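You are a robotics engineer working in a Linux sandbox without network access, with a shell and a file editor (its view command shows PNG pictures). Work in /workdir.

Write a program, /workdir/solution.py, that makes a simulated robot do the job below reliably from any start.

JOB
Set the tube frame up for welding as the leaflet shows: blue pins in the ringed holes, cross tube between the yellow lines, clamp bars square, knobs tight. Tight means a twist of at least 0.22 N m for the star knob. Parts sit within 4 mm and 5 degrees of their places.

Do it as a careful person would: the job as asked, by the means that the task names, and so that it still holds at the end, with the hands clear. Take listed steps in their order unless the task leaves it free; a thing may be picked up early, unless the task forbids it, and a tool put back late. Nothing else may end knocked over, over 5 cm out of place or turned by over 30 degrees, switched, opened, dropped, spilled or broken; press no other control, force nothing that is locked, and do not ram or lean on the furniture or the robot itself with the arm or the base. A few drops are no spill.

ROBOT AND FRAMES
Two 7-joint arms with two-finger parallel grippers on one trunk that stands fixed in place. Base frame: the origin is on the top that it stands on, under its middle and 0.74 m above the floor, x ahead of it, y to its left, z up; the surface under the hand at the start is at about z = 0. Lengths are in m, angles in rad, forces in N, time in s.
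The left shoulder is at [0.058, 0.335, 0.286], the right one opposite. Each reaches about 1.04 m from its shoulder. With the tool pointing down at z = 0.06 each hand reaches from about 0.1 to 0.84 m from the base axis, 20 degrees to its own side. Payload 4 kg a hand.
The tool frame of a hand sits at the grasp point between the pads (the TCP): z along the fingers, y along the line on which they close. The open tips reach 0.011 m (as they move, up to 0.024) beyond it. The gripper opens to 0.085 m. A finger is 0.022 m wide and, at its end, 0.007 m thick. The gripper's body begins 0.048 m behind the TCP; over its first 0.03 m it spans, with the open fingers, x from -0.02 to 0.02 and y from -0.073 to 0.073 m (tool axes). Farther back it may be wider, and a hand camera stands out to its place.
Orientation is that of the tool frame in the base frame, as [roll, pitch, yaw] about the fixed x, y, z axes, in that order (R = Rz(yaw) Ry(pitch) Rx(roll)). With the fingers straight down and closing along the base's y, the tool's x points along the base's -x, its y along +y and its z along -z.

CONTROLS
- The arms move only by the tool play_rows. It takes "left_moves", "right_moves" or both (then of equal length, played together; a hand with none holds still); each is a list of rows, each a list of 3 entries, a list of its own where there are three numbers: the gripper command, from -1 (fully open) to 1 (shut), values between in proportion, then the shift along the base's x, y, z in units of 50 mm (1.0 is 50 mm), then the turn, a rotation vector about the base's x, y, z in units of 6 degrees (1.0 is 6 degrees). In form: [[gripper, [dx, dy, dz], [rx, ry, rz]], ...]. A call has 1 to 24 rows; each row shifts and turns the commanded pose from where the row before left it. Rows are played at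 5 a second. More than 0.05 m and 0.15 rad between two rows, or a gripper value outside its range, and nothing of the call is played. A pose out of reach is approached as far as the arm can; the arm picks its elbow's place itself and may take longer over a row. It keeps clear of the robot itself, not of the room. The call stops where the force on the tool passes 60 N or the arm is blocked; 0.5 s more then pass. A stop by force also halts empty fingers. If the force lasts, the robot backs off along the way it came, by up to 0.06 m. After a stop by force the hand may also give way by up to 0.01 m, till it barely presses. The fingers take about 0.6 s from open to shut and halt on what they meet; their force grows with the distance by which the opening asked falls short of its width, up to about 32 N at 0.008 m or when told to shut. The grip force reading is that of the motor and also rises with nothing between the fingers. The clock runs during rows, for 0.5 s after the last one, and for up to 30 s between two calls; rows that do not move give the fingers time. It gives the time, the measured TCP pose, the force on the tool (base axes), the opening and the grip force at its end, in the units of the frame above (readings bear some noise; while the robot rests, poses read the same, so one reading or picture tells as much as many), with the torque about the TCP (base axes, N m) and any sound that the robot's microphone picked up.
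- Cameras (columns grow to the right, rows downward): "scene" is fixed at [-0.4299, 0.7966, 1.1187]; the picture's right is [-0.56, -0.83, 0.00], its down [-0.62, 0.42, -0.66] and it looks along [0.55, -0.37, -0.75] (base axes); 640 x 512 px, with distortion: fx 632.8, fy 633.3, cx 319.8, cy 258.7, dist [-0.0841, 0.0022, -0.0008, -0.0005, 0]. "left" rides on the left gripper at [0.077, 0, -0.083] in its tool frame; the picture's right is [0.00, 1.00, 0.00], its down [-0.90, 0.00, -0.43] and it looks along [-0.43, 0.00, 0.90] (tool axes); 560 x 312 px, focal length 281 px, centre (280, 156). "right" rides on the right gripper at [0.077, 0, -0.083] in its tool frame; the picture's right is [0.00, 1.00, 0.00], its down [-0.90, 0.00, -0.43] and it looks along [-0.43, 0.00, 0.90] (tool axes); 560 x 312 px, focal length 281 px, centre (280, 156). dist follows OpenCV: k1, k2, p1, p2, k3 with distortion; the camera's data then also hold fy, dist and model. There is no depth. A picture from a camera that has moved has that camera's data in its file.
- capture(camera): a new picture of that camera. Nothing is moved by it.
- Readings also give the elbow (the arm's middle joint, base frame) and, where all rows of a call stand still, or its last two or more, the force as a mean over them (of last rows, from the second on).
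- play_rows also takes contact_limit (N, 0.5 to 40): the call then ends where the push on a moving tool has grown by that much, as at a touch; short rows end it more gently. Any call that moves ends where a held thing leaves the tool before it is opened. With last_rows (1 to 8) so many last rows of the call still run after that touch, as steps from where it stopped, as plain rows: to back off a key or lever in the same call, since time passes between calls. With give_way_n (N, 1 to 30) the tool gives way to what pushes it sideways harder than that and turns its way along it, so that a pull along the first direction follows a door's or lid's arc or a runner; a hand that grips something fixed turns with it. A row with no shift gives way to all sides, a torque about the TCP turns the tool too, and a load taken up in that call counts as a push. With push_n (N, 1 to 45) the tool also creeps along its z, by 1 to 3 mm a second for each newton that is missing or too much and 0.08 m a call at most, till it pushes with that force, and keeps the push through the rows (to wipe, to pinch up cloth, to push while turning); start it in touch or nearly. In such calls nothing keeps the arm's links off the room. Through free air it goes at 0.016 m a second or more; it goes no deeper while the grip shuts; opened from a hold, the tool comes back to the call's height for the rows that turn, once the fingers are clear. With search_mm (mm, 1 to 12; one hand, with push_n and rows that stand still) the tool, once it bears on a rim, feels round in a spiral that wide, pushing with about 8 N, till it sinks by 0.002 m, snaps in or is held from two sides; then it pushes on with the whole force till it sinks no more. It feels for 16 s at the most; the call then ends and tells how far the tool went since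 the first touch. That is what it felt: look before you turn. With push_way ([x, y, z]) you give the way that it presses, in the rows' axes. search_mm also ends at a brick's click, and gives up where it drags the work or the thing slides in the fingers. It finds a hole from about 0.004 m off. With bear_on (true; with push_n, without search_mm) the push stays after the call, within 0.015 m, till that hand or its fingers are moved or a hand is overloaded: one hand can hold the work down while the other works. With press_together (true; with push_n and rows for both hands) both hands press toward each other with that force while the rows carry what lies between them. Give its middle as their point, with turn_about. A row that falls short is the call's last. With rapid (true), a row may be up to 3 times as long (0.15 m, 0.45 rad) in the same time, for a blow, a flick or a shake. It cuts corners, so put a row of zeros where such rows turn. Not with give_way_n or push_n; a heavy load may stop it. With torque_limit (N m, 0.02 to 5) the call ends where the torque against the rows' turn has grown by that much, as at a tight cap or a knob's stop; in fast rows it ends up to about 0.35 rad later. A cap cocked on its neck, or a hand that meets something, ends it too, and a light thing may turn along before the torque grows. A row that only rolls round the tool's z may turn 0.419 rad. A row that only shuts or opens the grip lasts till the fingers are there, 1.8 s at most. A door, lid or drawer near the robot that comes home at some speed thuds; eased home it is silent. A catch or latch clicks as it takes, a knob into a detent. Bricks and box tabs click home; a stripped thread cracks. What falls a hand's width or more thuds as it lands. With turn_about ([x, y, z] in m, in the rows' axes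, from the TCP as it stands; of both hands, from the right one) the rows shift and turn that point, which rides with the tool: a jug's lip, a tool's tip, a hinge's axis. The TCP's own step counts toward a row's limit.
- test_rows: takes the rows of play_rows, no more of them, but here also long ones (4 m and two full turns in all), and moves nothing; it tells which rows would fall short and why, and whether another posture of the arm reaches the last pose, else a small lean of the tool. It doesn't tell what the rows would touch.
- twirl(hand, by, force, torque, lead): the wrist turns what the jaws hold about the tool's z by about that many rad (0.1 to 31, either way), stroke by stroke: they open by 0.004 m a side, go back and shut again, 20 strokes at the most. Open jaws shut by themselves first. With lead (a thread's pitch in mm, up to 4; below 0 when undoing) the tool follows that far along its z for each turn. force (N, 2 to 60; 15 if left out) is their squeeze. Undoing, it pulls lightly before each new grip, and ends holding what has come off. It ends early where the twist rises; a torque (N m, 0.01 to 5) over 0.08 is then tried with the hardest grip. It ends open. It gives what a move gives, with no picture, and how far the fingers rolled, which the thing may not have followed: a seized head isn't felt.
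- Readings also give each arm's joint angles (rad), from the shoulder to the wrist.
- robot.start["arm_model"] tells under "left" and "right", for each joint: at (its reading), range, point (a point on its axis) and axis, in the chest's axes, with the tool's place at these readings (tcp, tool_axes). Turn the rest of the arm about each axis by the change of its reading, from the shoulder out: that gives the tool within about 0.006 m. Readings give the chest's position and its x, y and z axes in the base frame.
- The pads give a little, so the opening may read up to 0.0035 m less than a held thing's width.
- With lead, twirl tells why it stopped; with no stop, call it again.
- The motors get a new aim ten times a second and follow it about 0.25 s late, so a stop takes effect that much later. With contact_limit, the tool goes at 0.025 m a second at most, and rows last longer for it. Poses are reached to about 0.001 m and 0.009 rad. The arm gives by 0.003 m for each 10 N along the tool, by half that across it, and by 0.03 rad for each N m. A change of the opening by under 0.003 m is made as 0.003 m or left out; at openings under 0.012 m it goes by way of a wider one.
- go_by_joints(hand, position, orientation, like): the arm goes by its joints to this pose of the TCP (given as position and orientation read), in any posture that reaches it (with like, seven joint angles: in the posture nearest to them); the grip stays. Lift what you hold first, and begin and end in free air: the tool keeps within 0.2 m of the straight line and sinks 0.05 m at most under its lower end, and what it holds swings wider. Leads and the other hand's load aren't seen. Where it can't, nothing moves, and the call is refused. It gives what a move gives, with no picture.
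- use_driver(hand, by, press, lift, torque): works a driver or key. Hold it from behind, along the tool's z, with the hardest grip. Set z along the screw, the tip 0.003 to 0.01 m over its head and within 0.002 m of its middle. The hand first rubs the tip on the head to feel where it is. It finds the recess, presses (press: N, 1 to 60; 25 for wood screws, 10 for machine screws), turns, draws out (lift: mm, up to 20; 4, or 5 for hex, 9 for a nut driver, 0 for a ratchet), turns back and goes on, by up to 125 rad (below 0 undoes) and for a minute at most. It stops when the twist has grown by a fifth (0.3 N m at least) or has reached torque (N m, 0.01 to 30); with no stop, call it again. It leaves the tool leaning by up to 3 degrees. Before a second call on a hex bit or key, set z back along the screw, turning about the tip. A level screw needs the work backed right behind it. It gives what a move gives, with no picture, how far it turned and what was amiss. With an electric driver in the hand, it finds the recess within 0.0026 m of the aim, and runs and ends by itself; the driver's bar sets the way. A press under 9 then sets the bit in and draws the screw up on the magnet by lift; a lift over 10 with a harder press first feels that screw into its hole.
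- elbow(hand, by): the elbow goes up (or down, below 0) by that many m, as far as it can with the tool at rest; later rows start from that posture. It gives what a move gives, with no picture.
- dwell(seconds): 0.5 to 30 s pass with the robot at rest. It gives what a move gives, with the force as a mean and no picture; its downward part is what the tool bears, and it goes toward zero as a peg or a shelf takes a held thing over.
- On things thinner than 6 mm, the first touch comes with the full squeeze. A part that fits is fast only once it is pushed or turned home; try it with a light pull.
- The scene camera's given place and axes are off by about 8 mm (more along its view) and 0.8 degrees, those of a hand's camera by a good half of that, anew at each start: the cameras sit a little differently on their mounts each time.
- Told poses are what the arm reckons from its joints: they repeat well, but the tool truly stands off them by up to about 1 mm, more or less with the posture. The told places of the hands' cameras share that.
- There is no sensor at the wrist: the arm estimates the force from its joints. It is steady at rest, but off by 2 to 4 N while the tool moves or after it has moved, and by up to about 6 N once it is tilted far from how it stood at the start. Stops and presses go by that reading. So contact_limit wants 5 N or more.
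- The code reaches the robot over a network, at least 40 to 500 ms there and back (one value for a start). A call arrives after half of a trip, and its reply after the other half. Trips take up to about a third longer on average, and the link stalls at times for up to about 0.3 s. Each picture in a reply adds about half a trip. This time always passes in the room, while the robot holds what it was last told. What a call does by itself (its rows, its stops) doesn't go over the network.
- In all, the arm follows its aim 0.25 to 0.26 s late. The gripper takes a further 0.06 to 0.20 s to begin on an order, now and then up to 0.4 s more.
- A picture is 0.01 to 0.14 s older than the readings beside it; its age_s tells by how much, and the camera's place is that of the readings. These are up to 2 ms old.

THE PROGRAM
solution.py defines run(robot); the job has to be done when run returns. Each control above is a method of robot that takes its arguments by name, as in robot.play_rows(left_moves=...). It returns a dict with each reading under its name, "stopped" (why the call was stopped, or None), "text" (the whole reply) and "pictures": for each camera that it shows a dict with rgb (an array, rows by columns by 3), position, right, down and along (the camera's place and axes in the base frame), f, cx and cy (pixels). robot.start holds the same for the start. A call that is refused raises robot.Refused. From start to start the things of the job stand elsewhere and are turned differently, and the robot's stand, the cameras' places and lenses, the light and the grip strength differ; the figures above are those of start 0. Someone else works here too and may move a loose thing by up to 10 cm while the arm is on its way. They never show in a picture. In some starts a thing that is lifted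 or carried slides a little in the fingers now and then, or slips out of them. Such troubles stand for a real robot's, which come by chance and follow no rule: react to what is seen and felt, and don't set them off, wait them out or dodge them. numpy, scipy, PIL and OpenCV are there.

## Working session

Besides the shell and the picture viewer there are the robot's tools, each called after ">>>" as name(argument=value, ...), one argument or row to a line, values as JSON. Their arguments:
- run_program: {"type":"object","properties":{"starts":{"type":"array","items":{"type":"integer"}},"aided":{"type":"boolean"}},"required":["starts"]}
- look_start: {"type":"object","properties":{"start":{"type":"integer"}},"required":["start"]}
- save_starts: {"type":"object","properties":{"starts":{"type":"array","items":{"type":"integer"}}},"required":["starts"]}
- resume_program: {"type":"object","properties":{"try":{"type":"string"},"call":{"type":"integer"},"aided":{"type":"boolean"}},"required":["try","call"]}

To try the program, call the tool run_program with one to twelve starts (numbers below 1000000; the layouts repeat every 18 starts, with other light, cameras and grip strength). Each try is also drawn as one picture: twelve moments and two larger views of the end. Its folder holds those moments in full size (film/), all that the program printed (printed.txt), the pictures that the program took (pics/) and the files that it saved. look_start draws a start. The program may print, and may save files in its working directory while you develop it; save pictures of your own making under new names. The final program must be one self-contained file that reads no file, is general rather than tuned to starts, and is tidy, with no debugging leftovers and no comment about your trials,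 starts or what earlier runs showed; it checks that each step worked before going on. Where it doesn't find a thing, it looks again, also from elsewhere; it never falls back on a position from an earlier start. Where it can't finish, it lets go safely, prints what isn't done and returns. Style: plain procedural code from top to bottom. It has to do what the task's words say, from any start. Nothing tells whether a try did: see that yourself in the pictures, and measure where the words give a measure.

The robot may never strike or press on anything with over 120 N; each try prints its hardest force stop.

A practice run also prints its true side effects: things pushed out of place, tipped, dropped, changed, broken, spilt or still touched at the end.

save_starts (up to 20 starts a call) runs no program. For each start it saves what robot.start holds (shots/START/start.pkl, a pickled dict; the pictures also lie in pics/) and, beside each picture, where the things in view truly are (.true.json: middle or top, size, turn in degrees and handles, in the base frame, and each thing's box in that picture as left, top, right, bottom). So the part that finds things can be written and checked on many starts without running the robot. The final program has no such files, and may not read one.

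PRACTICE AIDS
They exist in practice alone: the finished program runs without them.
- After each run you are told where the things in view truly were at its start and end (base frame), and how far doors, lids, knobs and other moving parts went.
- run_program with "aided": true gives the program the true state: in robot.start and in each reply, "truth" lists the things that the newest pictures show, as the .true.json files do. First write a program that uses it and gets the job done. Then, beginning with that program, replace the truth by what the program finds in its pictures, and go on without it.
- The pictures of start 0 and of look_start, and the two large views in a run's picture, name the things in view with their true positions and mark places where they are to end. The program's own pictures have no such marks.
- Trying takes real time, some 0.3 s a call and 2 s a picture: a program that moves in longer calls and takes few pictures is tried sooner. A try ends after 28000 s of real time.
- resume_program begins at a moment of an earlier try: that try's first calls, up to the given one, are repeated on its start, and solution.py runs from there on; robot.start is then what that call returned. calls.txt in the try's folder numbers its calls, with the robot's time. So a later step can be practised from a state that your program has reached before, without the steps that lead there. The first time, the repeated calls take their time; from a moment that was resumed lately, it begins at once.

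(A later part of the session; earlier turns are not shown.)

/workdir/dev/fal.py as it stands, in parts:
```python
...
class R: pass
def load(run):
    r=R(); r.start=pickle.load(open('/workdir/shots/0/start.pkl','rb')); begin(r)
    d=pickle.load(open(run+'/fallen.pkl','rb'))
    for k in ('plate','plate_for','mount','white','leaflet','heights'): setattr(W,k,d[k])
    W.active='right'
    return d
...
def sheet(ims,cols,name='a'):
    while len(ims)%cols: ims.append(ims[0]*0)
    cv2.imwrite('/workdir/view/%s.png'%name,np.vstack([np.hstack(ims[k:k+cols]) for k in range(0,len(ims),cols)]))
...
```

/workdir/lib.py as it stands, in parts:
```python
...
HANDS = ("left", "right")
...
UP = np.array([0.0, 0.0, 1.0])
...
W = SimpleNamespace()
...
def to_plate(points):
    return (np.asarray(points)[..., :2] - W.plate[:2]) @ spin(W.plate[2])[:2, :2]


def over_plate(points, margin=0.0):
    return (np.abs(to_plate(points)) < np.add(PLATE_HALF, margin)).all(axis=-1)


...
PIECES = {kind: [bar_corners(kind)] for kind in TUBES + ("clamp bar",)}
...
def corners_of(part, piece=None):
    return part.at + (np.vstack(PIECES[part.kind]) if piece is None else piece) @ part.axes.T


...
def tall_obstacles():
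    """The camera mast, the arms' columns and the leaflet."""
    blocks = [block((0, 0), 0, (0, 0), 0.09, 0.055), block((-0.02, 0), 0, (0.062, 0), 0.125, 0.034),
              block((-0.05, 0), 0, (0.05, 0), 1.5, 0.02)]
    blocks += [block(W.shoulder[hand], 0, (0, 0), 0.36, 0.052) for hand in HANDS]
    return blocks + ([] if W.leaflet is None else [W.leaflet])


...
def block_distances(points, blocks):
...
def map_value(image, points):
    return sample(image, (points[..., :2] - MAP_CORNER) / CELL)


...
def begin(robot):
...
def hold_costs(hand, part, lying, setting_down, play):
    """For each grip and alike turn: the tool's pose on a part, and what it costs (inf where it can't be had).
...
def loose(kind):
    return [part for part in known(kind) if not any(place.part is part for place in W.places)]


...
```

```bash
cd /workdir && for s in 67 68 72 73; do d=runs/020_start$s; echo "== $s $(grep END $d/printed.txt)"; grep -h "Trouble\|Traceback\|Error\|SystemExit\|search\|examine\|BAD\|adjust\|unwind\|DETOUR\|fish\|odd\|REFUSED\|DROP" $d/printed.txt | sed 's/ pick \[.*\] play/ play/' | cut -c1-150 | head -36; done
```

```text
== 67 [1737 2790s p353] END cpu 134
DROP mode B
Trouble: the long tube slipped out of the left hand.
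[244 357s p41] search long tube
[250 364s p43] examine long tube at [0.4613 0.5488 0.01  ] yaw 173.4 up 1.000 q0.74 s1.00 | err [ 1.3  0.8 -0. ] mm tilt 90 yaw -7.0
[285 412s p49]   check BAD [1.1 0.2 0.1 3.2] long tube at [0.4609 0.1394 0.0461] yaw -102.9 up 1.000 q1.00 s0.95 sure | err [-0.1  1.4  0.1] mm tilt 0
[285 412s p49]   adjust
[300 433s p52] MOVE long tube (0, -0.0775) left cost 3.55 play 0.016 DETOUR cpu 0.5
[330 481s p54] examine long tube at [0.33   0.4547 0.0132] yaw -147.9 up 0.792 q0.00 s0.00 | err [ 5.  -7.3  3.2] mm tilt 180 yaw -148.0
Trouble: the short tube was not gripped.
[383 558s p61] examine short tube at [0.543  0.4175 0.01  ] yaw 78.7 up 1.000 q1.00 s1.00 | err [-37.  -66.5   0. ] mm tilt 0 yaw -101.0
Trouble: the cross tube slipped out of the left hand.
[463 681s p70] search cross tube
[525 764s p80] DROP clamp bar at [0.4097 0.0572 0.111 ] yaw -10.0 up 1.000 q0.00 s0.00 | err [-0.3  0.2 -0. ] mm tilt 0 yaw -100.0
Trouble: the clamp bar slipped out of the left hand.
[529 769s p80] search clamp bar
[547 794s p86]   check BAD [0.  0.4 0.  0. ] pin at [0.4608 0.0358 0.047 ] yaw -102.1 up 1.000 q0.00 s0.27 | err [0.8 0.8 0. ] mm tilt 0 yaw -80.0
[547 794s p86] examine pin at [0.4608 0.0358 0.047 ] yaw -102.1 up 1.000 q0.00 s0.27 | err [0.8 0.8 0. ] mm tilt 0 yaw -80.0
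[553 801s p88] search pin
[611 882s p103] examine pin at [ 0.7138 -0.4688  0.0505] yaw 154.8 up -0.000 q0.84 s0.76 | err [ 246.5 -500.4   11.5] mm tilt 0 yaw -80.0
[688 1020s p121] examine pin at [ 0.5428 -0.7011  0.0345] yaw 76.1 up -0.000 q0.82 s0.70 | err [ 192.7 -701.3   -4.5] mm tilt 0 yaw -103.0
[698 1038s p123] examine pin at [ 0.6492 -0.5786  0.0345] yaw 153.7 up -0.000 q0.69 s1.00 | err [ 182.1 -610.1   -4.5] mm tilt 0 yaw -80.0
Trouble: no pin was found.
[795 1200s p142] search pin
Trouble: no pin was found.
[1022 1589s p193] search pin
Trouble: no pin was found.
[1254 1987s p243] search pin
[1478 2366s p293] examine pin at [ 0.7377 -0.2728  0.0345] yaw -20.9 up 0.000 q0.93 s0.55 | err [ 270.3 -304.9   -4.5] mm tilt 0 yaw -80.0
Trouble: no pin was found.
[1489 2386s p295] search pin
[1554 2484s p312] examine pin at [ 0.7216 -0.4748  0.0381] yaw -20.5 up 0.586 q0.82 s0.73 | err [ 255.5 -507.5   -5.6] mm tilt 0 yaw -80.0
Trouble: no pin was found.
[1733 2782s p353]   check BAD [0.  0.9 0.  2.8] cross tube at [0.3851 0.1563 0.046 ] yaw -12.6 up 1.000 q0.59 s0.79 | err [ 1.1  0.3 -0. ] mm tilt 0 y
== 68 [557 765s p92] END cpu 37
DROP mode A
[93 122s p22] DROP pin at [0.4016 0.1657 0.1122] yaw 166.3 up 1.000 q0.00 s0.00 | err [-0.3 -0.3  0.2] mm tilt 0 yaw -53.0
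Trouble: the pin slipped out of the left hand.
[97 127s p22] search pin
[111 144s p26] examine pin at [0.3183 0.2701 0.047 ] yaw 180.0 up -1.000 q0.93 s1.00 | err [-0.7 -0.9  0. ] mm tilt 180 yaw 137.0
[127 165s p30] MOVE pin [-0.15  0.  ] right cost 6.77 play 0.016 DETOUR cpu 0.8
[163 224s p32] examine pin at [0.1393 0.1173 0.0124] yaw 131.6 up -0.001 q0.00 s0.00 | err [-0.7  3.  -0.6] mm tilt 90 yaw 96.0
[267 363s p46] DROP pin at [ 0.4556 -0.0107  0.1142] yaw -134.7 up 1.000 q0.00 s0.00 | err [0.6 0.3 0.2] mm tilt 0 yaw -63.0
Trouble: the pin slipped out of the right hand.
[271 368s p46] search pin
[277 373s p48] examine pin at [ 0.4641 -0.0556  0.027 ] yaw 0.0 up 1.000 q0.71 s1.00 | err [-7.9  0.4  7. ] mm tilt 90 yaw -58.0
[314 419s p55] MOVE pin [ 0.1 -0.1] right cost 5.44 play 0.016 DETOUR cpu 2.6
Trouble: the pin slipped out of the right hand.
[332 450s p56] search pin
[344 463s p60] examine pin at [ 0.4427 -0.0685  0.011 ] yaw -180.0 up -1.000 q0.93 s1.00 | err [0.7 0.5 0. ] mm tilt 180 yaw -7.0
[358 481s p64] MOVE pin [ 0.1 -0.1] right cost 5.03 play 0.016 DETOUR cpu 5.5
[383 523s p66] examine pin at [0.1081 0.4763 0.0122] yaw -113.5 up 0.002 q0.00 s0.00 | err [ 2.2  3.1 -0.9] mm tilt 90 yaw 50.0
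[422 584s p69] DROP pin at [0.4852 0.2405 0.1262] yaw 95.7 up 0.935 q0.00 s0.00 | err [-0.1 -0.7 -0.2] mm tilt 21 yaw -157.0
Trouble: the pin slipped out of the left hand.
[426 589s p69] search pin
[436 602s p72] examine pin at [0.4679 0.256  0.0125] yaw 116.5 up 0.000 q0.94 s1.00 | err [-0.5 -1.1 -0.5] mm tilt 90 yaw 26.0
[452 621s p76] MOVE pin [ 0.1 -0.1] right cost 6.04 play 0.016 DETOUR cpu 2.4
[482 669s p78] examine pin at [ 0.1501 -0.0017  0.0124] yaw -118.5 up 0.001 q0.00 s0.00 | err [ 0.1  3.6 -0.6] mm tilt 90 yaw -85.0
Trouble: the pin slipped out of the right hand.
[506 701s p81] search pin
[521 717s p86] examine pin at [0.2106 0.0323 0.011 ] yaw -180.0 up -1.000 q0.97 s1.00 | err [0.6 1.3 0. ] mm tilt 180 yaw -158.0
Trouble: no way was found to move the pin.
Trouble: no way was found to move the pin.
Trouble: no way was found to move the pin.
Trouble: no way was found to move the pin.
Trouble: no way was found to move the pin.
Trouble: no way was found to move the pin.
Trouble: no way was found to move the pin.
Trouble: no way was found to move the pin.
== 72 [881 1529s p131] END cpu 101
DROP mode B
[0 0s p0] unwind left
[226 325s p40] examine long tube at [0.3008 0.6797 0.01  ] yaw -165.4 up 1.000 q0.88 s1.00 | err [-0.2 -1.3 -0. ] mm tilt 0 yaw 14.0
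Trouble: the long tube was not gripped.
[250 359s p43] examine long tube at [0.3014 0.6808 0.01  ] yaw -165.6 up 1.000 q0.92 s1.00 | err [ 48.4 -32.2   0. ] mm tilt 0 yaw 15.0
[324 479s p53]   check BAD [1.1 0.6 0.1 1.4] long tube at [0.2505 0.1618 0.0461] yaw 102.0 up 1.000 q0.99 s0.95 sure | err [-0.5 -0.2  0.1] mm tilt 0 
[324 479s p53]   adjust
[351 519s p56]   check BAD [0.9 0.2 0.  3.4] long tube at [0.2507 0.1619 0.046 ] yaw 101.6 up 1.000 q0.97 s0.93 sure | err [ 0.7 -1.1  0. ] mm tilt 0 
[351 519s p56]   adjust
[476 711s p71] DROP clamp bar at [0.3932 0.187  0.1147] yaw 135.6 up 1.000 q0.00 s0.00 | err [ 1.2 -0.  -0.3] mm tilt 0 yaw 46.0
Trouble: the clamp bar slipped out of the left hand.
[480 716s p71] search clamp bar
[486 724s p73] examine clamp bar at [0.4588 0.226  0.0365] yaw -37.7 up 0.954 q0.87 s0.64 | err [-0.2 -1.   0.5] mm tilt 26 yaw 59.0
Trouble: the clamp bar is no longer where it was.
[507 752s p78] search clamp bar
[512 760s p79] examine clamp bar at [0.4605 0.2251 0.0424] yaw -36.9 up 0.890 q1.00 s0.83 | err [ 1.5 -1.9  6.4] mm tilt 26 yaw 59.0
[570 836s p87] DROP clamp bar at [ 0.4616 -0.2373  0.0863] yaw -157.7 up 1.000 q0.00 s0.00 | err [-0.4 -0.3 -0.7] mm tilt 0 yaw -67.0
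Trouble: the clamp bar slipped out of the right hand.
[574 841s p87] search clamp bar
[630 914s p96] DROP knob at [ 0.5306 -0.0312  0.095 ] yaw -23.3 up 1.000 q0.00 s0.00 | err [ 0.6 -1.2 -0. ] mm tilt 0 yaw 121.0
Trouble: the knob slipped out of the right hand.
[634 919s p96] search knob
[643 928s p99] odd None 2
[643 928s p99] odd None 0
[650 938s p101] examine knob at [ 0.6077 -0.0349  0.0033] yaw 7.5 up 0.959 q0.85 s1.00 | err [-2.3 -0.9 -8.7] mm tilt 180 yaw 7.0
[656 944s p103] MOVE knob [-0.075  0.   ] right cost 1.56 play 0.016 DETOUR cpu 29.3
[683 1013s p105] examine knob at [0.1552 0.0204 0.0125] yaw -68.0 up 1.000 q0.00 s0.00 | err [-0.8  1.4  0.5] mm tilt 0 yaw -68.0
[721 1252s p110] MOVE knob [0.075 0.   ] right cost 8.04 play 0.016 DETOUR cpu 9.2
[751 1311s p112] examine knob at [0.1296 0.139  0.0218] yaw 38.9 up -0.015 q0.00 s0.00 | err [  3.6 -13.    1.8] mm tilt 90 yaw -78.0
[760 1325s p114] MOVE knob [0.075 0.   ] right cost 5.23 play 0.016 DETOUR cpu 16.9
[784 1380s p116] examine knob at [0.3868 0.477  0.0137] yaw -78.2 up 0.600 q0.00 s0.00 | err [ 0.8 -1.  -2.3] mm tilt 53 yaw -157.0
[818 1435s p119] DROP knob at [0.4012 0.2801 0.1152] yaw -121.2 up 0.886 q0.00 s0.00 | err [ 1.2 -0.9  0.2] mm tilt 28 yaw 164.0
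Trouble: the knob slipped out of the left hand.
[822 1440s p119] search knob
[839 1463s p123] odd None 2
[839 1463s p123] odd None 0
== 73 [466 780s p75] END cpu 25
DROP mode A
[100 164s p23] DROP pin at [0.4562 0.0606 0.1089] yaw -154.8 up 1.000 q0.00 s0.00 | err [ 0.2  0.6 -0.1] mm tilt 0 yaw -84.0
Trouble: the pin slipped out of the left hand.
[104 170s p23] search pin
[119 193s p27] examine pin at [0.4107 0.1231 0.047 ] yaw 180.0 up -1.000 q0.98 s1.00 | err [-0.3  0.1  0. ] mm tilt 180 yaw -177.0
[134 216s p31] MOVE pin [-0.15  0.  ] right cost 5.72 play 0.016 DETOUR cpu 0.9
[166 279s p33] examine pin at [0.1844 0.1822 0.0128] yaw -120.6 up 0.004 q0.00 s0.00 | err [-5.9  1.   0.8] mm tilt 90 yaw 168.0
[224 382s p41] DROP pin at [0.4893 0.1033 0.1117] yaw 21.4 up 1.000 q0.00 s0.00 | err [ 0.3  0.3 -0.3] mm tilt 0 yaw -88.0
Trouble: the pin slipped out of the left hand.
[228 388s p41] search pin
[242 408s p45] examine pin at [0.5333 0.1626 0.0125] yaw 57.3 up 0.000 q0.83 s1.00 | err [ 0.   0.8 -0.5] mm tilt 90 yaw 148.0
Trouble: the pin slipped out of the left hand.
[277 468s p50] search pin
[325 543s p56] DROP pin at [ 0.4039 -0.0424  0.1075] yaw 96.4 up 1.000 q0.00 s0.00 | err [ 0.9  0.6 -0.5] mm tilt 0 yaw -80.0
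Trouble: the pin slipped out of the left hand.
[329 549s p56] search pin
[335 558s p58] examine pin at [0.4427 0.0195 0.0475] yaw -96.2 up 0.986 q0.69 s1.00 | err [ 6.8  9.8 -9.4] mm tilt 90 yaw -41.0
Trouble: no way was found to move the pin.
Trouble: no way was found to move the pin.
Trouble: no way was found to move the pin.
Trouble: no way was found to move the pin.
Trouble: no way was found to move the pin.
Trouble: no way was found to move the pin.
Trouble: no way was found to move the pin.
Trouble: no way was found to move the pin.
Trouble: no way was found to move the pin.
Trouble: no way was found to move the pin.
Trouble: no way was found to move the pin.
```

```bash
cd /workdir && awk '/^\[314 /,/^\[332 /' runs/020_start68/printed.txt | cut -c1-230; echo; awk '/^\[482 /,/^\[506 /' runs/020_start68/printed.txt | cut -c1-230; echo;  awk '/^\[242 /,/^\[277 /' runs/020_start73/printed.txt | cut -c1-230; echo; awk '/^\[335 /,/^\[470 /' runs/020_start73/printed.txt | cut -c1-230 | head -30; echo; awk '/^\[822 /,/^\[900 /' runs/020_start72/printed.txt | cut -c1-230 | head -30
```

```text
[314 419s p55]   check OK [0.3 0.9 0.  0.1] pin at [0.4496 0.0459 0.047 ] yaw -84.8 up 1.000 q1.00 s1.00 sure | err [1.6 0.9 0. ] mm tilt 0 yaw -58.0
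[314 419s p55] MOVE pin [ 0.1 -0.1] right cost 5.44 pick [ 0.4708 -0.0517  0.0301  2.1151 -0.      0.    ] put [ 0.147   0.0048  0.0306 -2.2643  0.3927  0.    ] play 0.016 DETOUR cpu 2.6
[324 438s p56]   again pin at [ 0.4665 -0.0595  0.0125] yaw 71.7 up -0.000 q0.98 s1.00 sure | err [1.7 0.1 0.5] mm tilt 90 yaw -58.0
[329 445s p56]   picked gap 0.038 held [0.0057 0.008  0.0181]
[330 445s p56]    stop play_rows stopped in row 5 (right hand): the held thing left the tool; the commanded pose is now the measured one
Trouble: the pin slipped out of the right hand.
[330 446s p56] recover right [ 0.4717 -0.0509  0.0857  2.0346 -0.002   0.0036] 0.0
[332 450s p56] search pin

[482 669s p78] examine pin at [ 0.1501 -0.0017  0.0124] yaw -118.5 up 0.001 q0.00 s0.00 | err [ 0.1  3.6 -0.6] mm tilt 90 yaw -85.0
[493 684s p80]    -> pin at [0.4681 0.2556 0.0125] yaw 116.6 up 0.000 q0.94 s1.00 sure | err [-0.3 -1.5 -0.5] mm tilt 90 yaw 26.0
[493 684s p80]    -> pin at [ 0.1505 -0.0045  0.0125] yaw -174.9 up -0.000 q0.99 s1.00 sure | err [ 0.5  0.8 -0.5] mm tilt 90 yaw -85.0
[493 684s p80] MOVE pin [ 0.1 -0.1] right cost 2.27 pick [ 0.1678 -0.0029  0.0284  0.0889 -0.7708 -0.    ] put [ 0.2654  0.0286  0.0644 -3.0497  0.8     0.    ] play 0.016 direct cpu 0.2
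[497 689s p81]   again pin at [ 0.15   -0.005   0.0125] yaw -175.0 up -0.000 q0.99 s1.00 sure | err [ 0.1  0.4 -0.5] mm tilt 90 yaw -85.0
[501 694s p81]   picked gap 0.0248 held [0.0015 0.     0.023 ]
[504 696s p81]    stop play_rows stopped in row 6 (right hand): the held thing left the tool; the commanded pose is now the measured one
Trouble: the pin slipped out of the right hand.
[504 698s p81] recover right [ 0.2093  0.0374  0.1032 -0.3786 -0.541   0.0016] 0.0
[506 701s p81] search pin

[242 408s p45] examine pin at [0.5333 0.1626 0.0125] yaw 57.3 up 0.000 q0.83 s1.00 | err [ 0.   0.8 -0.5] mm tilt 90 yaw 148.0
[250 422s p47]    -> pin at [ 0.3548 -0.2129  0.033 ] yaw -0.0 up 1.000 q1.00 s1.00 sure | err [-0.2  0.1  0. ] mm tilt 0 yaw -109.0
[250 422s p47]    -> pin at [ 0.4118 -0.233   0.033 ] yaw 0.0 up 1.000 q1.00 s1.00 sure | err [-0.2 -0.   0. ] mm tilt 0 yaw -109.0
[250 422s p47]    -> pin at [ 0.4311 -0.178   0.033 ] yaw -0.0 up 1.000 q1.00 s1.00 sure | err [ 0.1 -0.   0. ] mm tilt 0 yaw -109.0
[250 422s p47]    -> pin at [0.1903 0.1805 0.0125] yaw 77.7 up -0.000 q0.99 s1.00 sure | err [ 0.  -0.6  0.5] mm tilt 90 yaw 168.0
[250 422s p47]    -> pin at [0.5333 0.1628 0.0125] yaw 57.4 up 0.000 q0.92 s1.00 sure | err [-0.   1.  -0.5] mm tilt 90 yaw 148.0
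[250 422s p47] review
[259 439s p49] MOVE pin [-0.1  0.1] left cost 0.00 pick [ 0.4311 -0.178   0.0497 -0.      0.      0.    ] put [ 0.4985  0.2167  0.0637  0.5734 -0.      0.    ] play 0.016 direct cpu 0.3
[266 451s p50]   again pin at [ 0.4316 -0.1783  0.033 ] yaw 2.6 up 1.000 q1.00 s1.00 sure | err [ 0.6 -0.3  0. ] mm tilt 0 yaw -109.0
[274 463s p50]   picked gap 0.0248 held [0.0011 0.     0.0169]
[275 463s p50]    stop play_rows stopped in row 5 (left hand): the held thing left the tool; the commanded pose is now the measured one
Trouble: the pin slipped out of the left hand.
[275 465s p50] recover left [ 0.4327 -0.179   0.1056 -0.0136 -0.002  -0.0016] 0.0
[277 468s p50] search pin

[335 558s p58] examine pin at [0.4427 0.0195 0.0475] yaw -96.2 up 0.986 q0.69 s1.00 | err [ 6.8  9.8 -9.4] mm tilt 90 yaw -41.0
[341 564s p60]    -> pin at [ 0.4118 -0.233   0.033 ] yaw 0.0 up 1.000 q1.00 s1.00 sure | err [-0.2 -1.   0. ] mm tilt 0 yaw -109.0
[341 564s p60]    -> pin at [0.1903 0.1805 0.0125] yaw 77.7 up -0.000 q0.99 s1.00 sure | err [ 0.  -0.6  0.5] mm tilt 90 yaw 168.0
[341 564s p60]    -> pin at [0.5333 0.1628 0.0125] yaw 57.4 up 0.000 q0.92 s1.00 sure | err [-0.   1.  -0.5] mm tilt 90 yaw 148.0
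[341 564s p60]    -> pin at [0.4415 0.0179 0.0485] yaw 51.1 up 0.000 q0.92 s1.00 sure | err [ 0.5  0.7 -0.5] mm tilt 90 yaw -41.0
[341 564s p60] review
[348 575s p62] MOVE pin [-0.1 -0.1] left cost 1.26 pick [ 0.4534  0.0327  0.0589  0.8926 -1.0208  0.    ] put [0.3008 0.2486 0.066  1.3588 0.55   0.    ] play 0.016 direct cpu 0.1
[356 591s p63]   again pin at [0.4409 0.0175 0.0485] yaw 13.4 up 0.000 q0.92 s1.00 sure | err [-0.3  0.4 -0.5] mm tilt 90 yaw -41.0
[360 597s p63]   picked gap 0.0245 held [0.001  0.     0.0222]
[365 606s p64]   in hand [-0.5  0.   0. ] turn [-0.  0.  0.]  pin at [0.303  0.2598 0.1167] yaw 78.1 up 1.000 q0.00 s0.00 | err [-0.  -0.3 -0.3] mm tilt 1 yaw -47.0
[371 617s p64]   lowered [ 0.3  0.1  0.2  3.8 -0.3  1.7] [-1.3, -0.1, 6.3]
[374 620s p65]   check OK [0.8 0.5 0.  0. ] pin at [0.3037 0.2594 0.047 ] yaw -102.7 up 1.000 q1.00 s1.00 sure | err [0.7 0.4 0. ] mm tilt 0 yaw -47.0
[374 620s p65] review
[382 632s p67] MOVE pin [0.1 0.1] left cost 0.08 pick [ 0.4118 -0.233   0.0497 -3.1416 -0.      0.    ] put [ 0.4564  0.0212  0.0637 -2.9609 -0.      0.    ] play 0.016 direct cpu 0.3
[386 639s p68]   again pin at [ 0.4121 -0.2323  0.033 ] yaw 2.2 up 1.000 q1.00 s1.00 sure | err [ 0.1 -0.3  0. ] mm tilt 0 yaw -109.0
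[391 646s p68]   picked gap 0.0248 held [0.0001 0.     0.0161]
[395 652s p69]   in hand [0.3 0.1 0. ] turn [-0. -0.  0.]  pin at [0.4564 0.0218 0.1173] yaw -169.9 up 1.000 q0.00 s0.00 | err [0.3 0.8 0.3] mm tilt 0 yaw -99.0
[398 658s p69]   lowered [ 0.4 -0.8 -0.2  4.  -2.8 -1.5] [-1.3, 1.4, 4.8]
[401 662s p70]   check OK [0.6 0.3 0.  0. ] pin at [0.456  0.0207 0.047 ] yaw -101.8 up 1.000 q1.00 s1.00 sure | err [-0.   0.7  0. ] mm tilt 0 yaw -100.0
[401 662s p70] MOVE pin [ 0.1 -0.1] right cost 1.89 pick [0.1866 0.1635 0.0284 1.356  0.7708 0.    ] put [ 0.2761  0.0594  0.0644 -0.2129 -0.8     0.    ] play 0.016 direct cpu 0.2
[408 678s p70]   plainly left [-1.072, 0.304, 0.045, 1.354, -0.012, 1.484, -0.815]
[415 692s p71]   again pin at [0.1902 0.1807 0.0125] yaw 69.9 up -0.000 q0.99 s1.00 sure | err [-0.2 -0.5  0.5] mm tilt 90 yaw 168.0
[423 704s p71]   picked gap 0.0245 held [-0.001   0.      0.0239]
[434 729s p72]   in hand [0.2 0.1 0. ] turn [0. 0. 0.]  pin at [0.2598 0.063  0.1168] yaw -12.0 up 1.000 q0.00 s0.00 | err [-0.2  0.  -0.2] mm tilt 0 yaw 89.0
[441 741s p72]   lowered [ 0.   0.8  0.2  3.3 -5.5  3.5] [-0.6, -1.6, 7.8]
[444 744s p73]   check OK [0.8 0.3 0.  0. ] pin at [0.2604 0.0636 0.047 ] yaw -102.4 up 1.000 q1.00 s1.00 sure | err [ 0.4 -0.4  0. ] mm tilt 0 yaw 89.0
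Trouble: no way was found to move the pin.
[444 744s p73] recover right [ 0.2773  0.06    0.1316 -0.2116 -0.803   0.0036] 0.0367
Trouble: no way was found to move the pin.
[445 747s p73] recover right [ 0.2768  0.0597  0.1399 -0.2116 -0.803   0.0036] 0.0367

[822 1440s p119] search knob
[822 1440s p119] review
[839 1463s p123]   check OK [0.  0.8 0.  3.5] cross tube at [0.3268 0.1782 0.046 ] yaw 12.1 up 1.000 q0.61 s0.70 sure | err [ 0.8 -0.8 -0. ] mm tilt 0 yaw -168.0
[839 1463s p123]   check OK [1.6 0.9 0.  1.3] clamp bar at [0.3439 0.1051 0.061 ] yaw 12.0 up 1.000 q0.67 s0.94 sure | err [1.9 0.1 0. ] mm tilt 0 yaw -78.0
[839 1463s p123] odd None 2
[839 1463s p123] odd None 0
[854 1483s p127] examine knob at [0.51  0.189 0.012] yaw 116.8 up -1.000 q0.97 s0.83 | err [-1. -2.  0.] mm tilt 180 yaw 45.0
[860 1494s p129]    -> knob at [0.5099 0.1891 0.012 ] yaw 117.1 up -1.000 q0.99 s0.74 sure | err [-1.1 -1.9 -0. ] mm tilt 180 yaw 45.0
Trouble: no way was found to move the knob.
[860 1494s p129] recover left [ 0.515   0.1806  0.1509 -1.5706  0.103  -0.0004] 0.04
Trouble: no way was found to move the knob.
[861 1499s p129] recover left [ 0.5149  0.1804  0.151  -1.5726  0.103  -0.0004] 0.04
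Trouble: no way was found to move the knob.
[862 1501s p129] recover left [ 0.5149  0.1804  0.151  -1.5726  0.103  -0.0004] 0.04
Trouble: no way was found to move the knob.
[863 1502s p129] recover left [ 0.5149  0.1804  0.151  -1.5726  0.103  -0.0004] 0.04
Trouble: no way was found to move the knob.
[864 1504s p129] recover left [ 0.5149  0.1804  0.151  -1.5726  0.103  -0.0004] 0.04
Trouble: no way was found to move the knob.
[865 1506s p129] recover left [ 0.5149  0.1804  0.151  -1.5726  0.103  -0.0004] 0.04
Trouble: no way was found to move the knob.
[866 1507s p129] recover left [ 0.5149  0.1804  0.151  -1.5726  0.103  -0.0004] 0.04
Trouble: no way was found to move the knob.
[867 1509s p129] recover left [ 0.5149  0.1804  0.151  -1.5726  0.103  -0.0004] 0.04
Trouble: no way was found to move the knob.
[868 1511s p129] recover left [ 0.5149  0.1804  0.151  -1.5726  0.103  -0.0004] 0.04
[869 1512s p129] review
[876 1520s p131]   check OK [0.  1.3 0.  6.2] cross tube at [0.3269 0.1777 0.046 ] yaw 11.5 up 1.000 q0.62 s0.70 sure | err [ 0.9 -1.3  0. ] mm tilt 0 yaw -168.0
[876 1520s p131]   check OK [1.4 0.2 0.  5.7] clamp bar at [0.3126 0.2524 0.061 ] yaw 12.2 up 1.000 q0.74 s0.78 sure | err [ 1.6 -0.6  0. ] mm tilt 0 yaw -78.0
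[876 1520s p131]   check OK [1.7 1.  0.  4.3] clamp bar at [0.344 0.105 0.061] yaw 12.1 up 1.000 q0.64 s0.81 sure | err [ 2. -0.  0.] mm tilt 0 yaw -78.0
```

```bash
cd /workdir && for s in 66 69 70 71; do d=runs/020_start$s; echo "== $s $(grep END $d/printed.txt)"; grep -h "Trouble\|Traceback\|Error\|BAD\|DETOUR\|REFUSED\|DROP" $d/printed.txt | sed 's/ pick \[.*\] play/ play/; s/ | err.*//' | cut -c1-100 | head -36; done
```

```text
== 66 [730 993s p122] END cpu 25
DROP mode A
[143 202s p29] DROP pin at [0.4488 0.1665 0.1118] yaw 135.5 up 1.000 q0.00 s0.00
Trouble: the pin slipped out of the left hand.
[254 341s p45] DROP pin at [ 0.419  -0.0741  0.1098] yaw 7.0 up 1.000 q0.00 s0.00
Trouble: the pin slipped out of the left hand.
[336 445s p58] DROP long tube at [0.5417 0.6227 0.0836] yaw -167.7 up 1.000 q0.00 s0.00
Trouble: the long tube slipped out of the left hand.
[391 522s p65] DROP long tube at [0.3646 0.1929 0.1142] yaw 86.4 up 1.000 q0.00 s0.00
Trouble: the long tube slipped out of the left hand.
[427 567s p73] MOVE long tube (0, -0.0775) right cost 3.96 play 0.016 DETOUR cpu 0.5
[542 752s p87] DROP short tube at [0.4612 0.363  0.0993] yaw 31.2 up 1.000 q0.00 s0.00
Trouble: the short tube slipped out of the left hand.
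[579 795s p97]   check BAD [0.9 0.1 0.  0. ] long tube at [0.4907 0.1675 0.046 ] yaw -98.8 up 1.000 
[585 800s p99]   check BAD [0.3 0.2 0.  3.7] long tube at [0.3374 0.1901 0.046 ] yaw 81.4 up 1.000 q
[608 827s p103]   check BAD [0.5 0.7 0.  1.1] long tube at [0.4911 0.166  0.046 ] yaw -98.8 up 1.000
[608 827s p103] MOVE short tube (-0.1275, 0) left cost 3.76 play 0.016 DETOUR cpu 0.4
[681 928s p111] DROP cross tube at [0.5529 0.3377 0.1114] yaw 111.1 up 1.000 q0.00 s0.00
Trouble: the cross tube slipped out of the left hand.
Traceback (most recent call last):
== 69 [885 1356s p140] END cpu 28
DROP mode A
[102 155s p24] DROP pin at [0.4447 0.0695 0.1067] yaw 151.8 up 1.000 q0.00 s0.00
Trouble: the pin slipped out of the left hand.
[196 303s p37] DROP pin at [0.4042 0.0956 0.1101] yaw -37.9 up 1.000 q0.00 s0.00
Trouble: the pin slipped out of the right hand.
Trouble: the pin slipped out of the right hand.
[358 540s p61] DROP long tube at [0.32   0.6181 0.086 ] yaw 8.4 up 1.000 q0.00 s0.00
Trouble: the long tube slipped out of the left hand.
[394 596s p67]   check BAD [1.7 0.1 0.1 2.9] long tube at [0.4065 0.1995 0.0461] yaw -79.8 up 1.000 
[413 623s p70] MOVE long tube (0, -0.0775) left cost 0.66 play 0.016 DETOUR cpu 0.5
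[460 699s p75] DROP long tube at [0.2482 0.0294 0.0894] yaw 67.0 up 1.000 q0.00 s0.00
Trouble: the long tube slipped out of the left hand.
[488 736s p82] MOVE long tube (0, -0.0775) left cost 4.32 play 0.016 DETOUR cpu 0.3
[536 806s p89] MOVE long tube (0, -0.0775) right cost 3.98 play 0.016 DETOUR cpu 0.7
Trouble: the long tube was not gripped.
[564 853s p92] MOVE long tube (0, -0.0775) right cost 3.89 play 0.016 DETOUR cpu 0.4
[621 945s p100]   check BAD [1.  0.4 0.  2.2] long tube at [0.253  0.1722 0.046 ] yaw 99.8 up 1.000 
[660 1008s p104] DROP short tube at [0.3628 0.0909 0.1146] yaw -174.8 up 1.000 q0.00 s0.00
Trouble: the short tube slipped out of the left hand.
[682 1036s p110]   check BAD [0.5 1.  0.  1.1] long tube at [0.4072 0.2019 0.046 ] yaw -80.0 up 1.00
[688 1048s p111]   check BAD [0.7 0.9 0.1 1.1] long tube at [0.2527 0.1747 0.0461] yaw 100.1 up 1.00
[688 1048s p111] MOVE short tube (0.1275, 0) left cost 10.19 play 0.016 DETOUR cpu 0.7
[750 1144s p118]   check BAD [0.9 0.5 0.  0.6] long tube at [0.2529 0.1723 0.046 ] yaw 99.9 up 1.000
Trouble: the cross tube is no longer where it was.
Trouble: the cross tube slipped out of the left hand.
Traceback (most recent call last):
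== 70 [757 1071s p125] END cpu 35
DROP mode A
[132 188s p28] DROP pin at [0.4734 0.0379 0.1072] yaw -103.3 up 1.000 q0.00 s0.00
Trouble: the pin slipped out of the left hand.
[193 274s p38] DROP pin at [0.2769 0.0947 0.1137] yaw -137.6 up 1.000 q0.00 s0.00
Trouble: the pin slipped out of the right hand.
[307 426s p54] DROP pin at [0.454  0.0162 0.0951] yaw -53.4 up 0.765 q0.00 s0.00
Trouble: the pin slipped out of the right hand.
[387 544s p65] DROP long tube at [0.404  0.367  0.1045] yaw -55.3 up 1.000 q0.00 s0.00
Trouble: the long tube slipped out of the left hand.
Trouble: the short tube is no longer where it was.
[576 817s p98] DROP short tube at [0.3378 0.2965 0.1091] yaw 24.7 up 1.000 q0.00 s0.00
Trouble: the short tube slipped out of the left hand.
[599 844s p104]   check BAD [0.  0.2 0.  6.4] long tube at [0.423  0.1626 0.046 ] yaw -80.6 up 1.000
[609 858s p106]   check BAD [0.1 0.5 0.1 1. ] long tube at [0.2692 0.1382 0.0459] yaw 99.0 up 1.000 
[609 858s p106] MOVE short tube (0.1275, 0) left cost 1.13 play 0.016 DETOUR cpu 0.2
[708 1009s p116] DROP cross tube at [0.4181 0.3551 0.1109] yaw 66.9 up 1.000 q0.00 s0.00
Trouble: the cross tube slipped out of the left hand.
Traceback (most recent call last):
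== 71 [768 1262s p123] END cpu 27
DROP mode A
[99 158s p23] DROP pin at [0.3894 0.0705 0.1085] yaw -178.3 up 1.000 q0.00 s0.00
Trouble: the pin slipped out of the left hand.
[166 266s p35] DROP pin at [0.4409 0.0777 0.1098] yaw 18.7 up 1.000 q0.00 s0.00
Trouble: the pin slipped out of the left hand.
[241 391s p47] DROP pin at [0.2755 0.1936 0.1146] yaw -10.5 up 1.000 q0.00 s0.00
Trouble: the pin slipped out of the right hand.
Trouble: the pin was not gripped.
[371 608s p65] DROP pin at [ 0.3522 -0.0498  0.1094] yaw 108.3 up 1.000 q0.00 s0.00
Trouble: the pin slipped out of the right hand.
[426 691s p76] MOVE pin [0.15 0.  ] left cost 5.47 play 0.008 DETOUR cpu 1.5
[517 860s p84] DROP long tube at [0.4814 0.2582 0.1076] yaw -111.9 up 1.000 q0.00 s0.00
Trouble: the long tube slipped out of the left hand.
[602 1003s p98]   check BAD [1.9 0.5 0.2 0.4] long tube at [0.2738 0.1756 0.0462] yaw 83.8 up 1.000 
[625 1042s p101]   check BAD [0.8 0.5 0.1 1.2] long tube at [0.2736 0.1749 0.0461] yaw 83.9 up 1.000
[722 1197s p113] DROP cross tube at [0.5099 0.2312 0.098 ] yaw -139.7 up 1.000 q0.00 s0.00
Trouble: the cross tube slipped out of the left hand.
Traceback (most recent call last):
```

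```bash
cd /workdir && cat dev/mont.py; cat dev/fal.py; ls runs/020_start73 runs/020_start73/pics | head -60 | tr '\n' ' '
```

```text
import sys,glob,cv2,numpy as np
run=sys.argv[1]; fs=sorted(glob.glob(f'/workdir/runs/{run}/pics/*.png'),key=lambda f:(int(f.split('/')[-1].split('_')[0]),f))
cols=3
ims=[]
for a in sys.argv[2:]:
    if ':' in a:
        lo,hi=a.split(':'); sel=fs[int(lo or 0):int(hi) if hi else None]
    elif a[0]=='n': sel=[f for f in fs if int(f.split('/')[-1].split('_')[0])==int(a[1:])]
    else: sel=[fs[int(a)]]
    for f in sel:
        im=cv2.resize(cv2.imread(f),(560,312)); cv2.putText(im,f.split('/')[-1][:-4],(4,14),0,0.5,(0,255,255),1); ims.append(im)
while len(ims)%cols: ims.append(ims[0]*0)
cv2.imwrite('/workdir/view/a.png',np.vstack([np.hstack(ims[k:k+cols]) for k in range(0,len(ims),cols)]))
import sys; sys.path.insert(0,'/workdir'); sys.path.insert(0,'/workdir/dev')
import pickle,glob,time
from lib import *
import lib
np.set_printoptions(precision=4,suppress=True,linewidth=170)
KIND={'stop pin':'pin','long mitred tube':'long tube','short mitred tube':'short tube','cross tube':'cross tube','clamp bar':'clamp bar','star knob':'knob'}
class R: pass
def load(run):
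    r=R(); r.start=pickle.load(open('/workdir/shots/0/start.pkl','rb')); begin(r)
    d=pickle.load(open(run+'/fallen.pkl','rb'))
    for k in ('plate','plate_for','mount','white','leaflet','heights'): setattr(W,k,d[k])
    W.active='right'
    return d
def view(j):
    j=dict(j); j['rgb']=cv2.imdecode(j['png'],1); return make_view(j,j['hand'],j['gap'])
RUNS=sorted(f[:-11] for f in glob.glob('/workdir/runs/*/fallen.pkl'))
def crop(v,at,parts=(),half=0.035,size=130):
    im=v.rgb[...,::-1].copy(); c=project(v,np.array(at)); h=half*v.f/np.linalg.norm(at-v.at); s=size/2/h
    M=np.array([[s,0,size/2-s*c[0]],[0,s,size/2-s*c[1]]]); im=cv2.warpAffine(im,M,(size,size),flags=cv2.INTER_CUBIC)
    for p in parts:
        _,px,_,_,sh=outline(p,v,[])
        for q,k in zip(px@M[:,:2].T+M[:,2],sh): cv2.circle(im,tuple(np.round(q).astype(int)),0,(0,255,255) if k else (255,0,255),-1)
    return im
def sheet(ims,cols,name='a'):
    while len(ims)%cols: ims.append(ims[0]*0)
    cv2.imwrite('/workdir/view/%s.png'%name,np.vstack([np.hstack(ims[k:k+cols]) for k in range(0,len(ims),cols)]))
def text(im,s): cv2.putText(im,s,(2,11),0,0.38,(255,255,255),1); return im
runs/020_start73: calls.txt film film.png joints.txt pics printed.txt solution.py state_104.pkl state_128.pkl state_134.pkl state_166.pkl state_176.pkl state_182.pkl state_204.pkl state_228.pkl state_250.pkl state_259.pkl state_277.pkl state_283.pkl state_311.pkl state_329.pkl state_341.pkl state_348.pkl state_374.pkl state_382.pkl state_401.pkl state_444.pkl state_445.pkl state_446.pkl state_447.pkl state_448.pkl state_449.pkl state_450.pkl state_451.pkl state_452.pkl state_453.pkl state_454.pkl state_83.pkl  runs/020_start73/pics: 000_left.json 000_left.png 000_right.json 000_right.png 000_scene.json 000_scene.png 007_right.json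 007_right.png 011_right.json 011_right.png 014_right.json 014_right.png 018_right.json 018_right.png 021_right.json 021_right.png 027_right.json 027_right.png 032_right.json 
```

```bash
cd /workdir && ls runs/020_start73/pics | grep png | awk -F_ '$1>=243 && $1<=250' ; ls runs/020_start72/pics | grep png | awk -F_ '$1>=855 && $1<=860'; ls runs/020_start68/pics | grep png | awk -F_ '($1>=522 && $1<=530)||($1>=437 && $1<=445)'; python - <<'EOF'
import cv2,glob,numpy as np
def pick(s,a,b): return [f for f in sorted(glob.glob(f'/workdir/runs/020_start{s}/pics/*.png')) if a<=int(f.split('/')[-1].split('_')[0])<=b][:2]
fs=pick(73,243,250)+pick(72,855,860)+pick(68,522,530)[:1]+pick(68,437,445)[:1]
ims=[cv2.imread(f) for f in fs]
cv2.imwrite('/workdir/view/a.png',np.vstack([np.hstack(ims[:3]),np.hstack(ims[3:6])]))
EOF
```

```text
443_left.png
524_right.pngTraceback (most recent call last):
  File "<stdin>", line 5, in <module>
    return _nx.concatenate(arrs, 1, dtype=dtype, casting=casting)
           ~~~~~~~~~~~~~~~^^^^^^^^^^^^^^^^^^^^^^^^^^^^^^^^^^^^^^^
ValueError: need at least one array to concatenate
```

View /workdir/view/a.png

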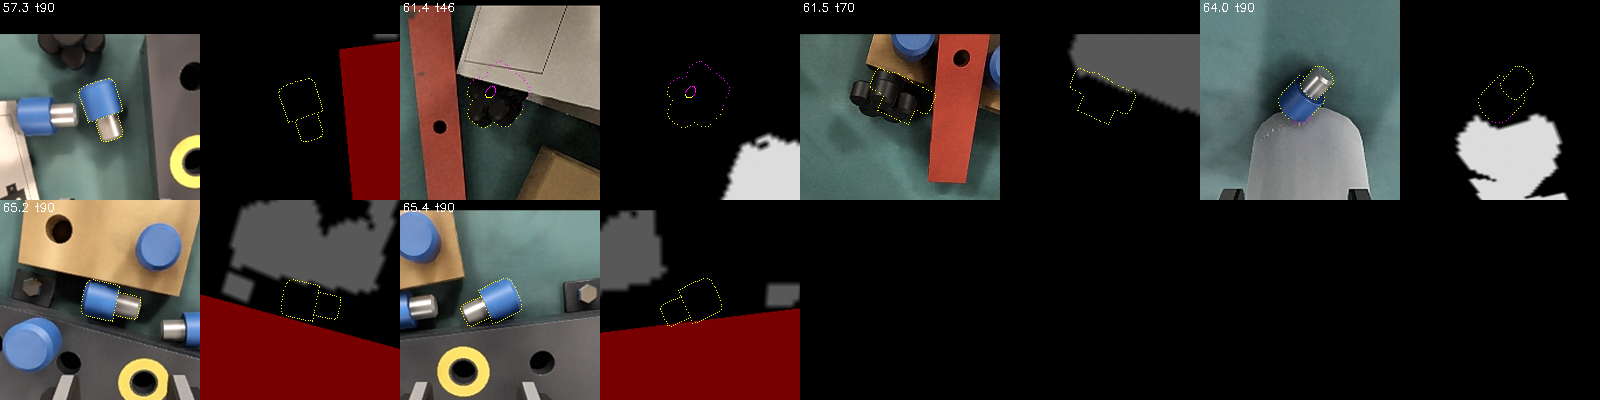

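```bash
cd /workdir && cat > dev/st.py <<'EOF'
from fal import *
import gzip
def state(run,n):
    r=R(); r.start=pickle.load(open('/workdir/shots/0/start.pkl','rb')); begin(r)
    d=pickle.load(gzip.open('/workdir/runs/%s/state_%d.pkl'%(run,n)))
    for k,v in d.items(): setattr(W,k,v)
def topview(c,half=0.16,size=400):
    g=np.stack(np.meshgrid(c[0]+np.linspace(half,-half,size),c[1]+np.linspace(half,-half,size),[0.0],indexing='ij'),-1)[:,:,0]
    im=np.repeat((map_value(W.heights.astype(np.float32),g)*3000).astype(np.uint8)[...,None],3,2); im[over_plate(g),2]=110
    for z,col in ((0.005,90),(0.06,140),(0.15,220)): im[block_distances(g+z*UP,np.array(tall_obstacles()))<0,1]=col
    for p in W.parts:
        for piece in PIECES[p.kind]:
            q=corners_of(p,piece); px=((c[:2]-q[:,:2])/half/2*size+size/2)[:,::-1]
            cv2.polylines(im,[cv2.convexHull(px.astype(np.int32))],True,(255,200,0),1)
    return im
EOF
cd dev; cat > /tmp/t.py <<'EOF'
import sys; sys.path.insert(0,'/workdir/dev')
from st import *
ims=[]
for run,n,kind in (('020_start73',444,'pin'),('020_start72',861,'knob'),('020_start68',540,'pin')):
    ns=sorted(int(f.split('_')[-1][:-4]) for f in glob.glob('/workdir/runs/%s/state_*'%run)); state(run,ns[-1])
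    for p in loose(kind):
        ims.append(topview(p.at))
        print(run,p.at,p.axes[2,2],'uv',to_plate(p.at),W.leaflet,[(h,pl,np.isfinite(hold_costs(h,p,p,False,pl)[1]).sum()) for h in HANDS for pl in (0.008,0.004)])
sheet(ims,4)
EOF
python /tmp/t.py; python - <<'EOF'
import cv2,glob,numpy as np
ims=[]
for s in (73,72,68):
    f=sorted(glob.glob(f'/workdir/runs/020_start{s}/film/*'))[-3]; print(f); ims.append(cv2.resize(cv2.imread(f),(533,426)))
a=cv2.imread('/workdir/view/a.png'); cv2.imwrite('/workdir/view/a.png',np.vstack([a[:,:1599],np.hstack(ims)]))
EOF
```

```text
020_start73 [0.5333 0.1628 0.0125] 1.444397877177604e-14 uv [-0.0554  0.1454] [ 0.6812  0.1096 -1.7139  0.21    0.0965  0.167   0.      1.732 ] [('left', 0.008, np.int64(0)), ('left', 0.004, np.int64(0)), ('right', 0.008, np.int64(0)), ('right', 0.004, np.int64(0))]
020_start72 [0.5099 0.1891 0.012 ] -0.9999999999999998 uv [0.0279 0.1814] [ 0.5781  0.3269 -1.3657  0.21    0.0965  0.167   0.      1.732 ] [('left', 0.008, np.int64(0)), ('left', 0.004, np.int64(0)), ('right', 0.008, np.int64(0)), ('right', 0.004, np.int64(0))]
020_start68 [0.4681 0.2556 0.0125] 2.4457539707668434e-14 uv [-0.1074  0.1385] [ 0.6105  0.1589 -1.4789  0.21    0.0965  0.167   0.      1.732 ] [('left', 0.008, np.int64(0)), ('left', 0.004, np.int64(1)), ('right', 0.008, np.int64(0)), ('right', 0.004, np.int64(0))]
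020_start68 [0.2108 0.0321 0.011 ] -0.9999999999999996 uv [ 0.0915 -0.1382] [ 0.6105  0.1589 -1.4789  0.21    0.0965  0.167   0.      1.732 ] [('left', 0.008, np.int64(0)), ('left', 0.004, np.int64(0)), ('right', 0.008, np.int64(0)), ('right', 0.004, np.int64(0))]
/workdir/runs/020_start73/film/09_620s.png
/workdir/runs/020_start72/film/09_1028s.png
/workdir/runs/020_start68/film/09_577s.png
```

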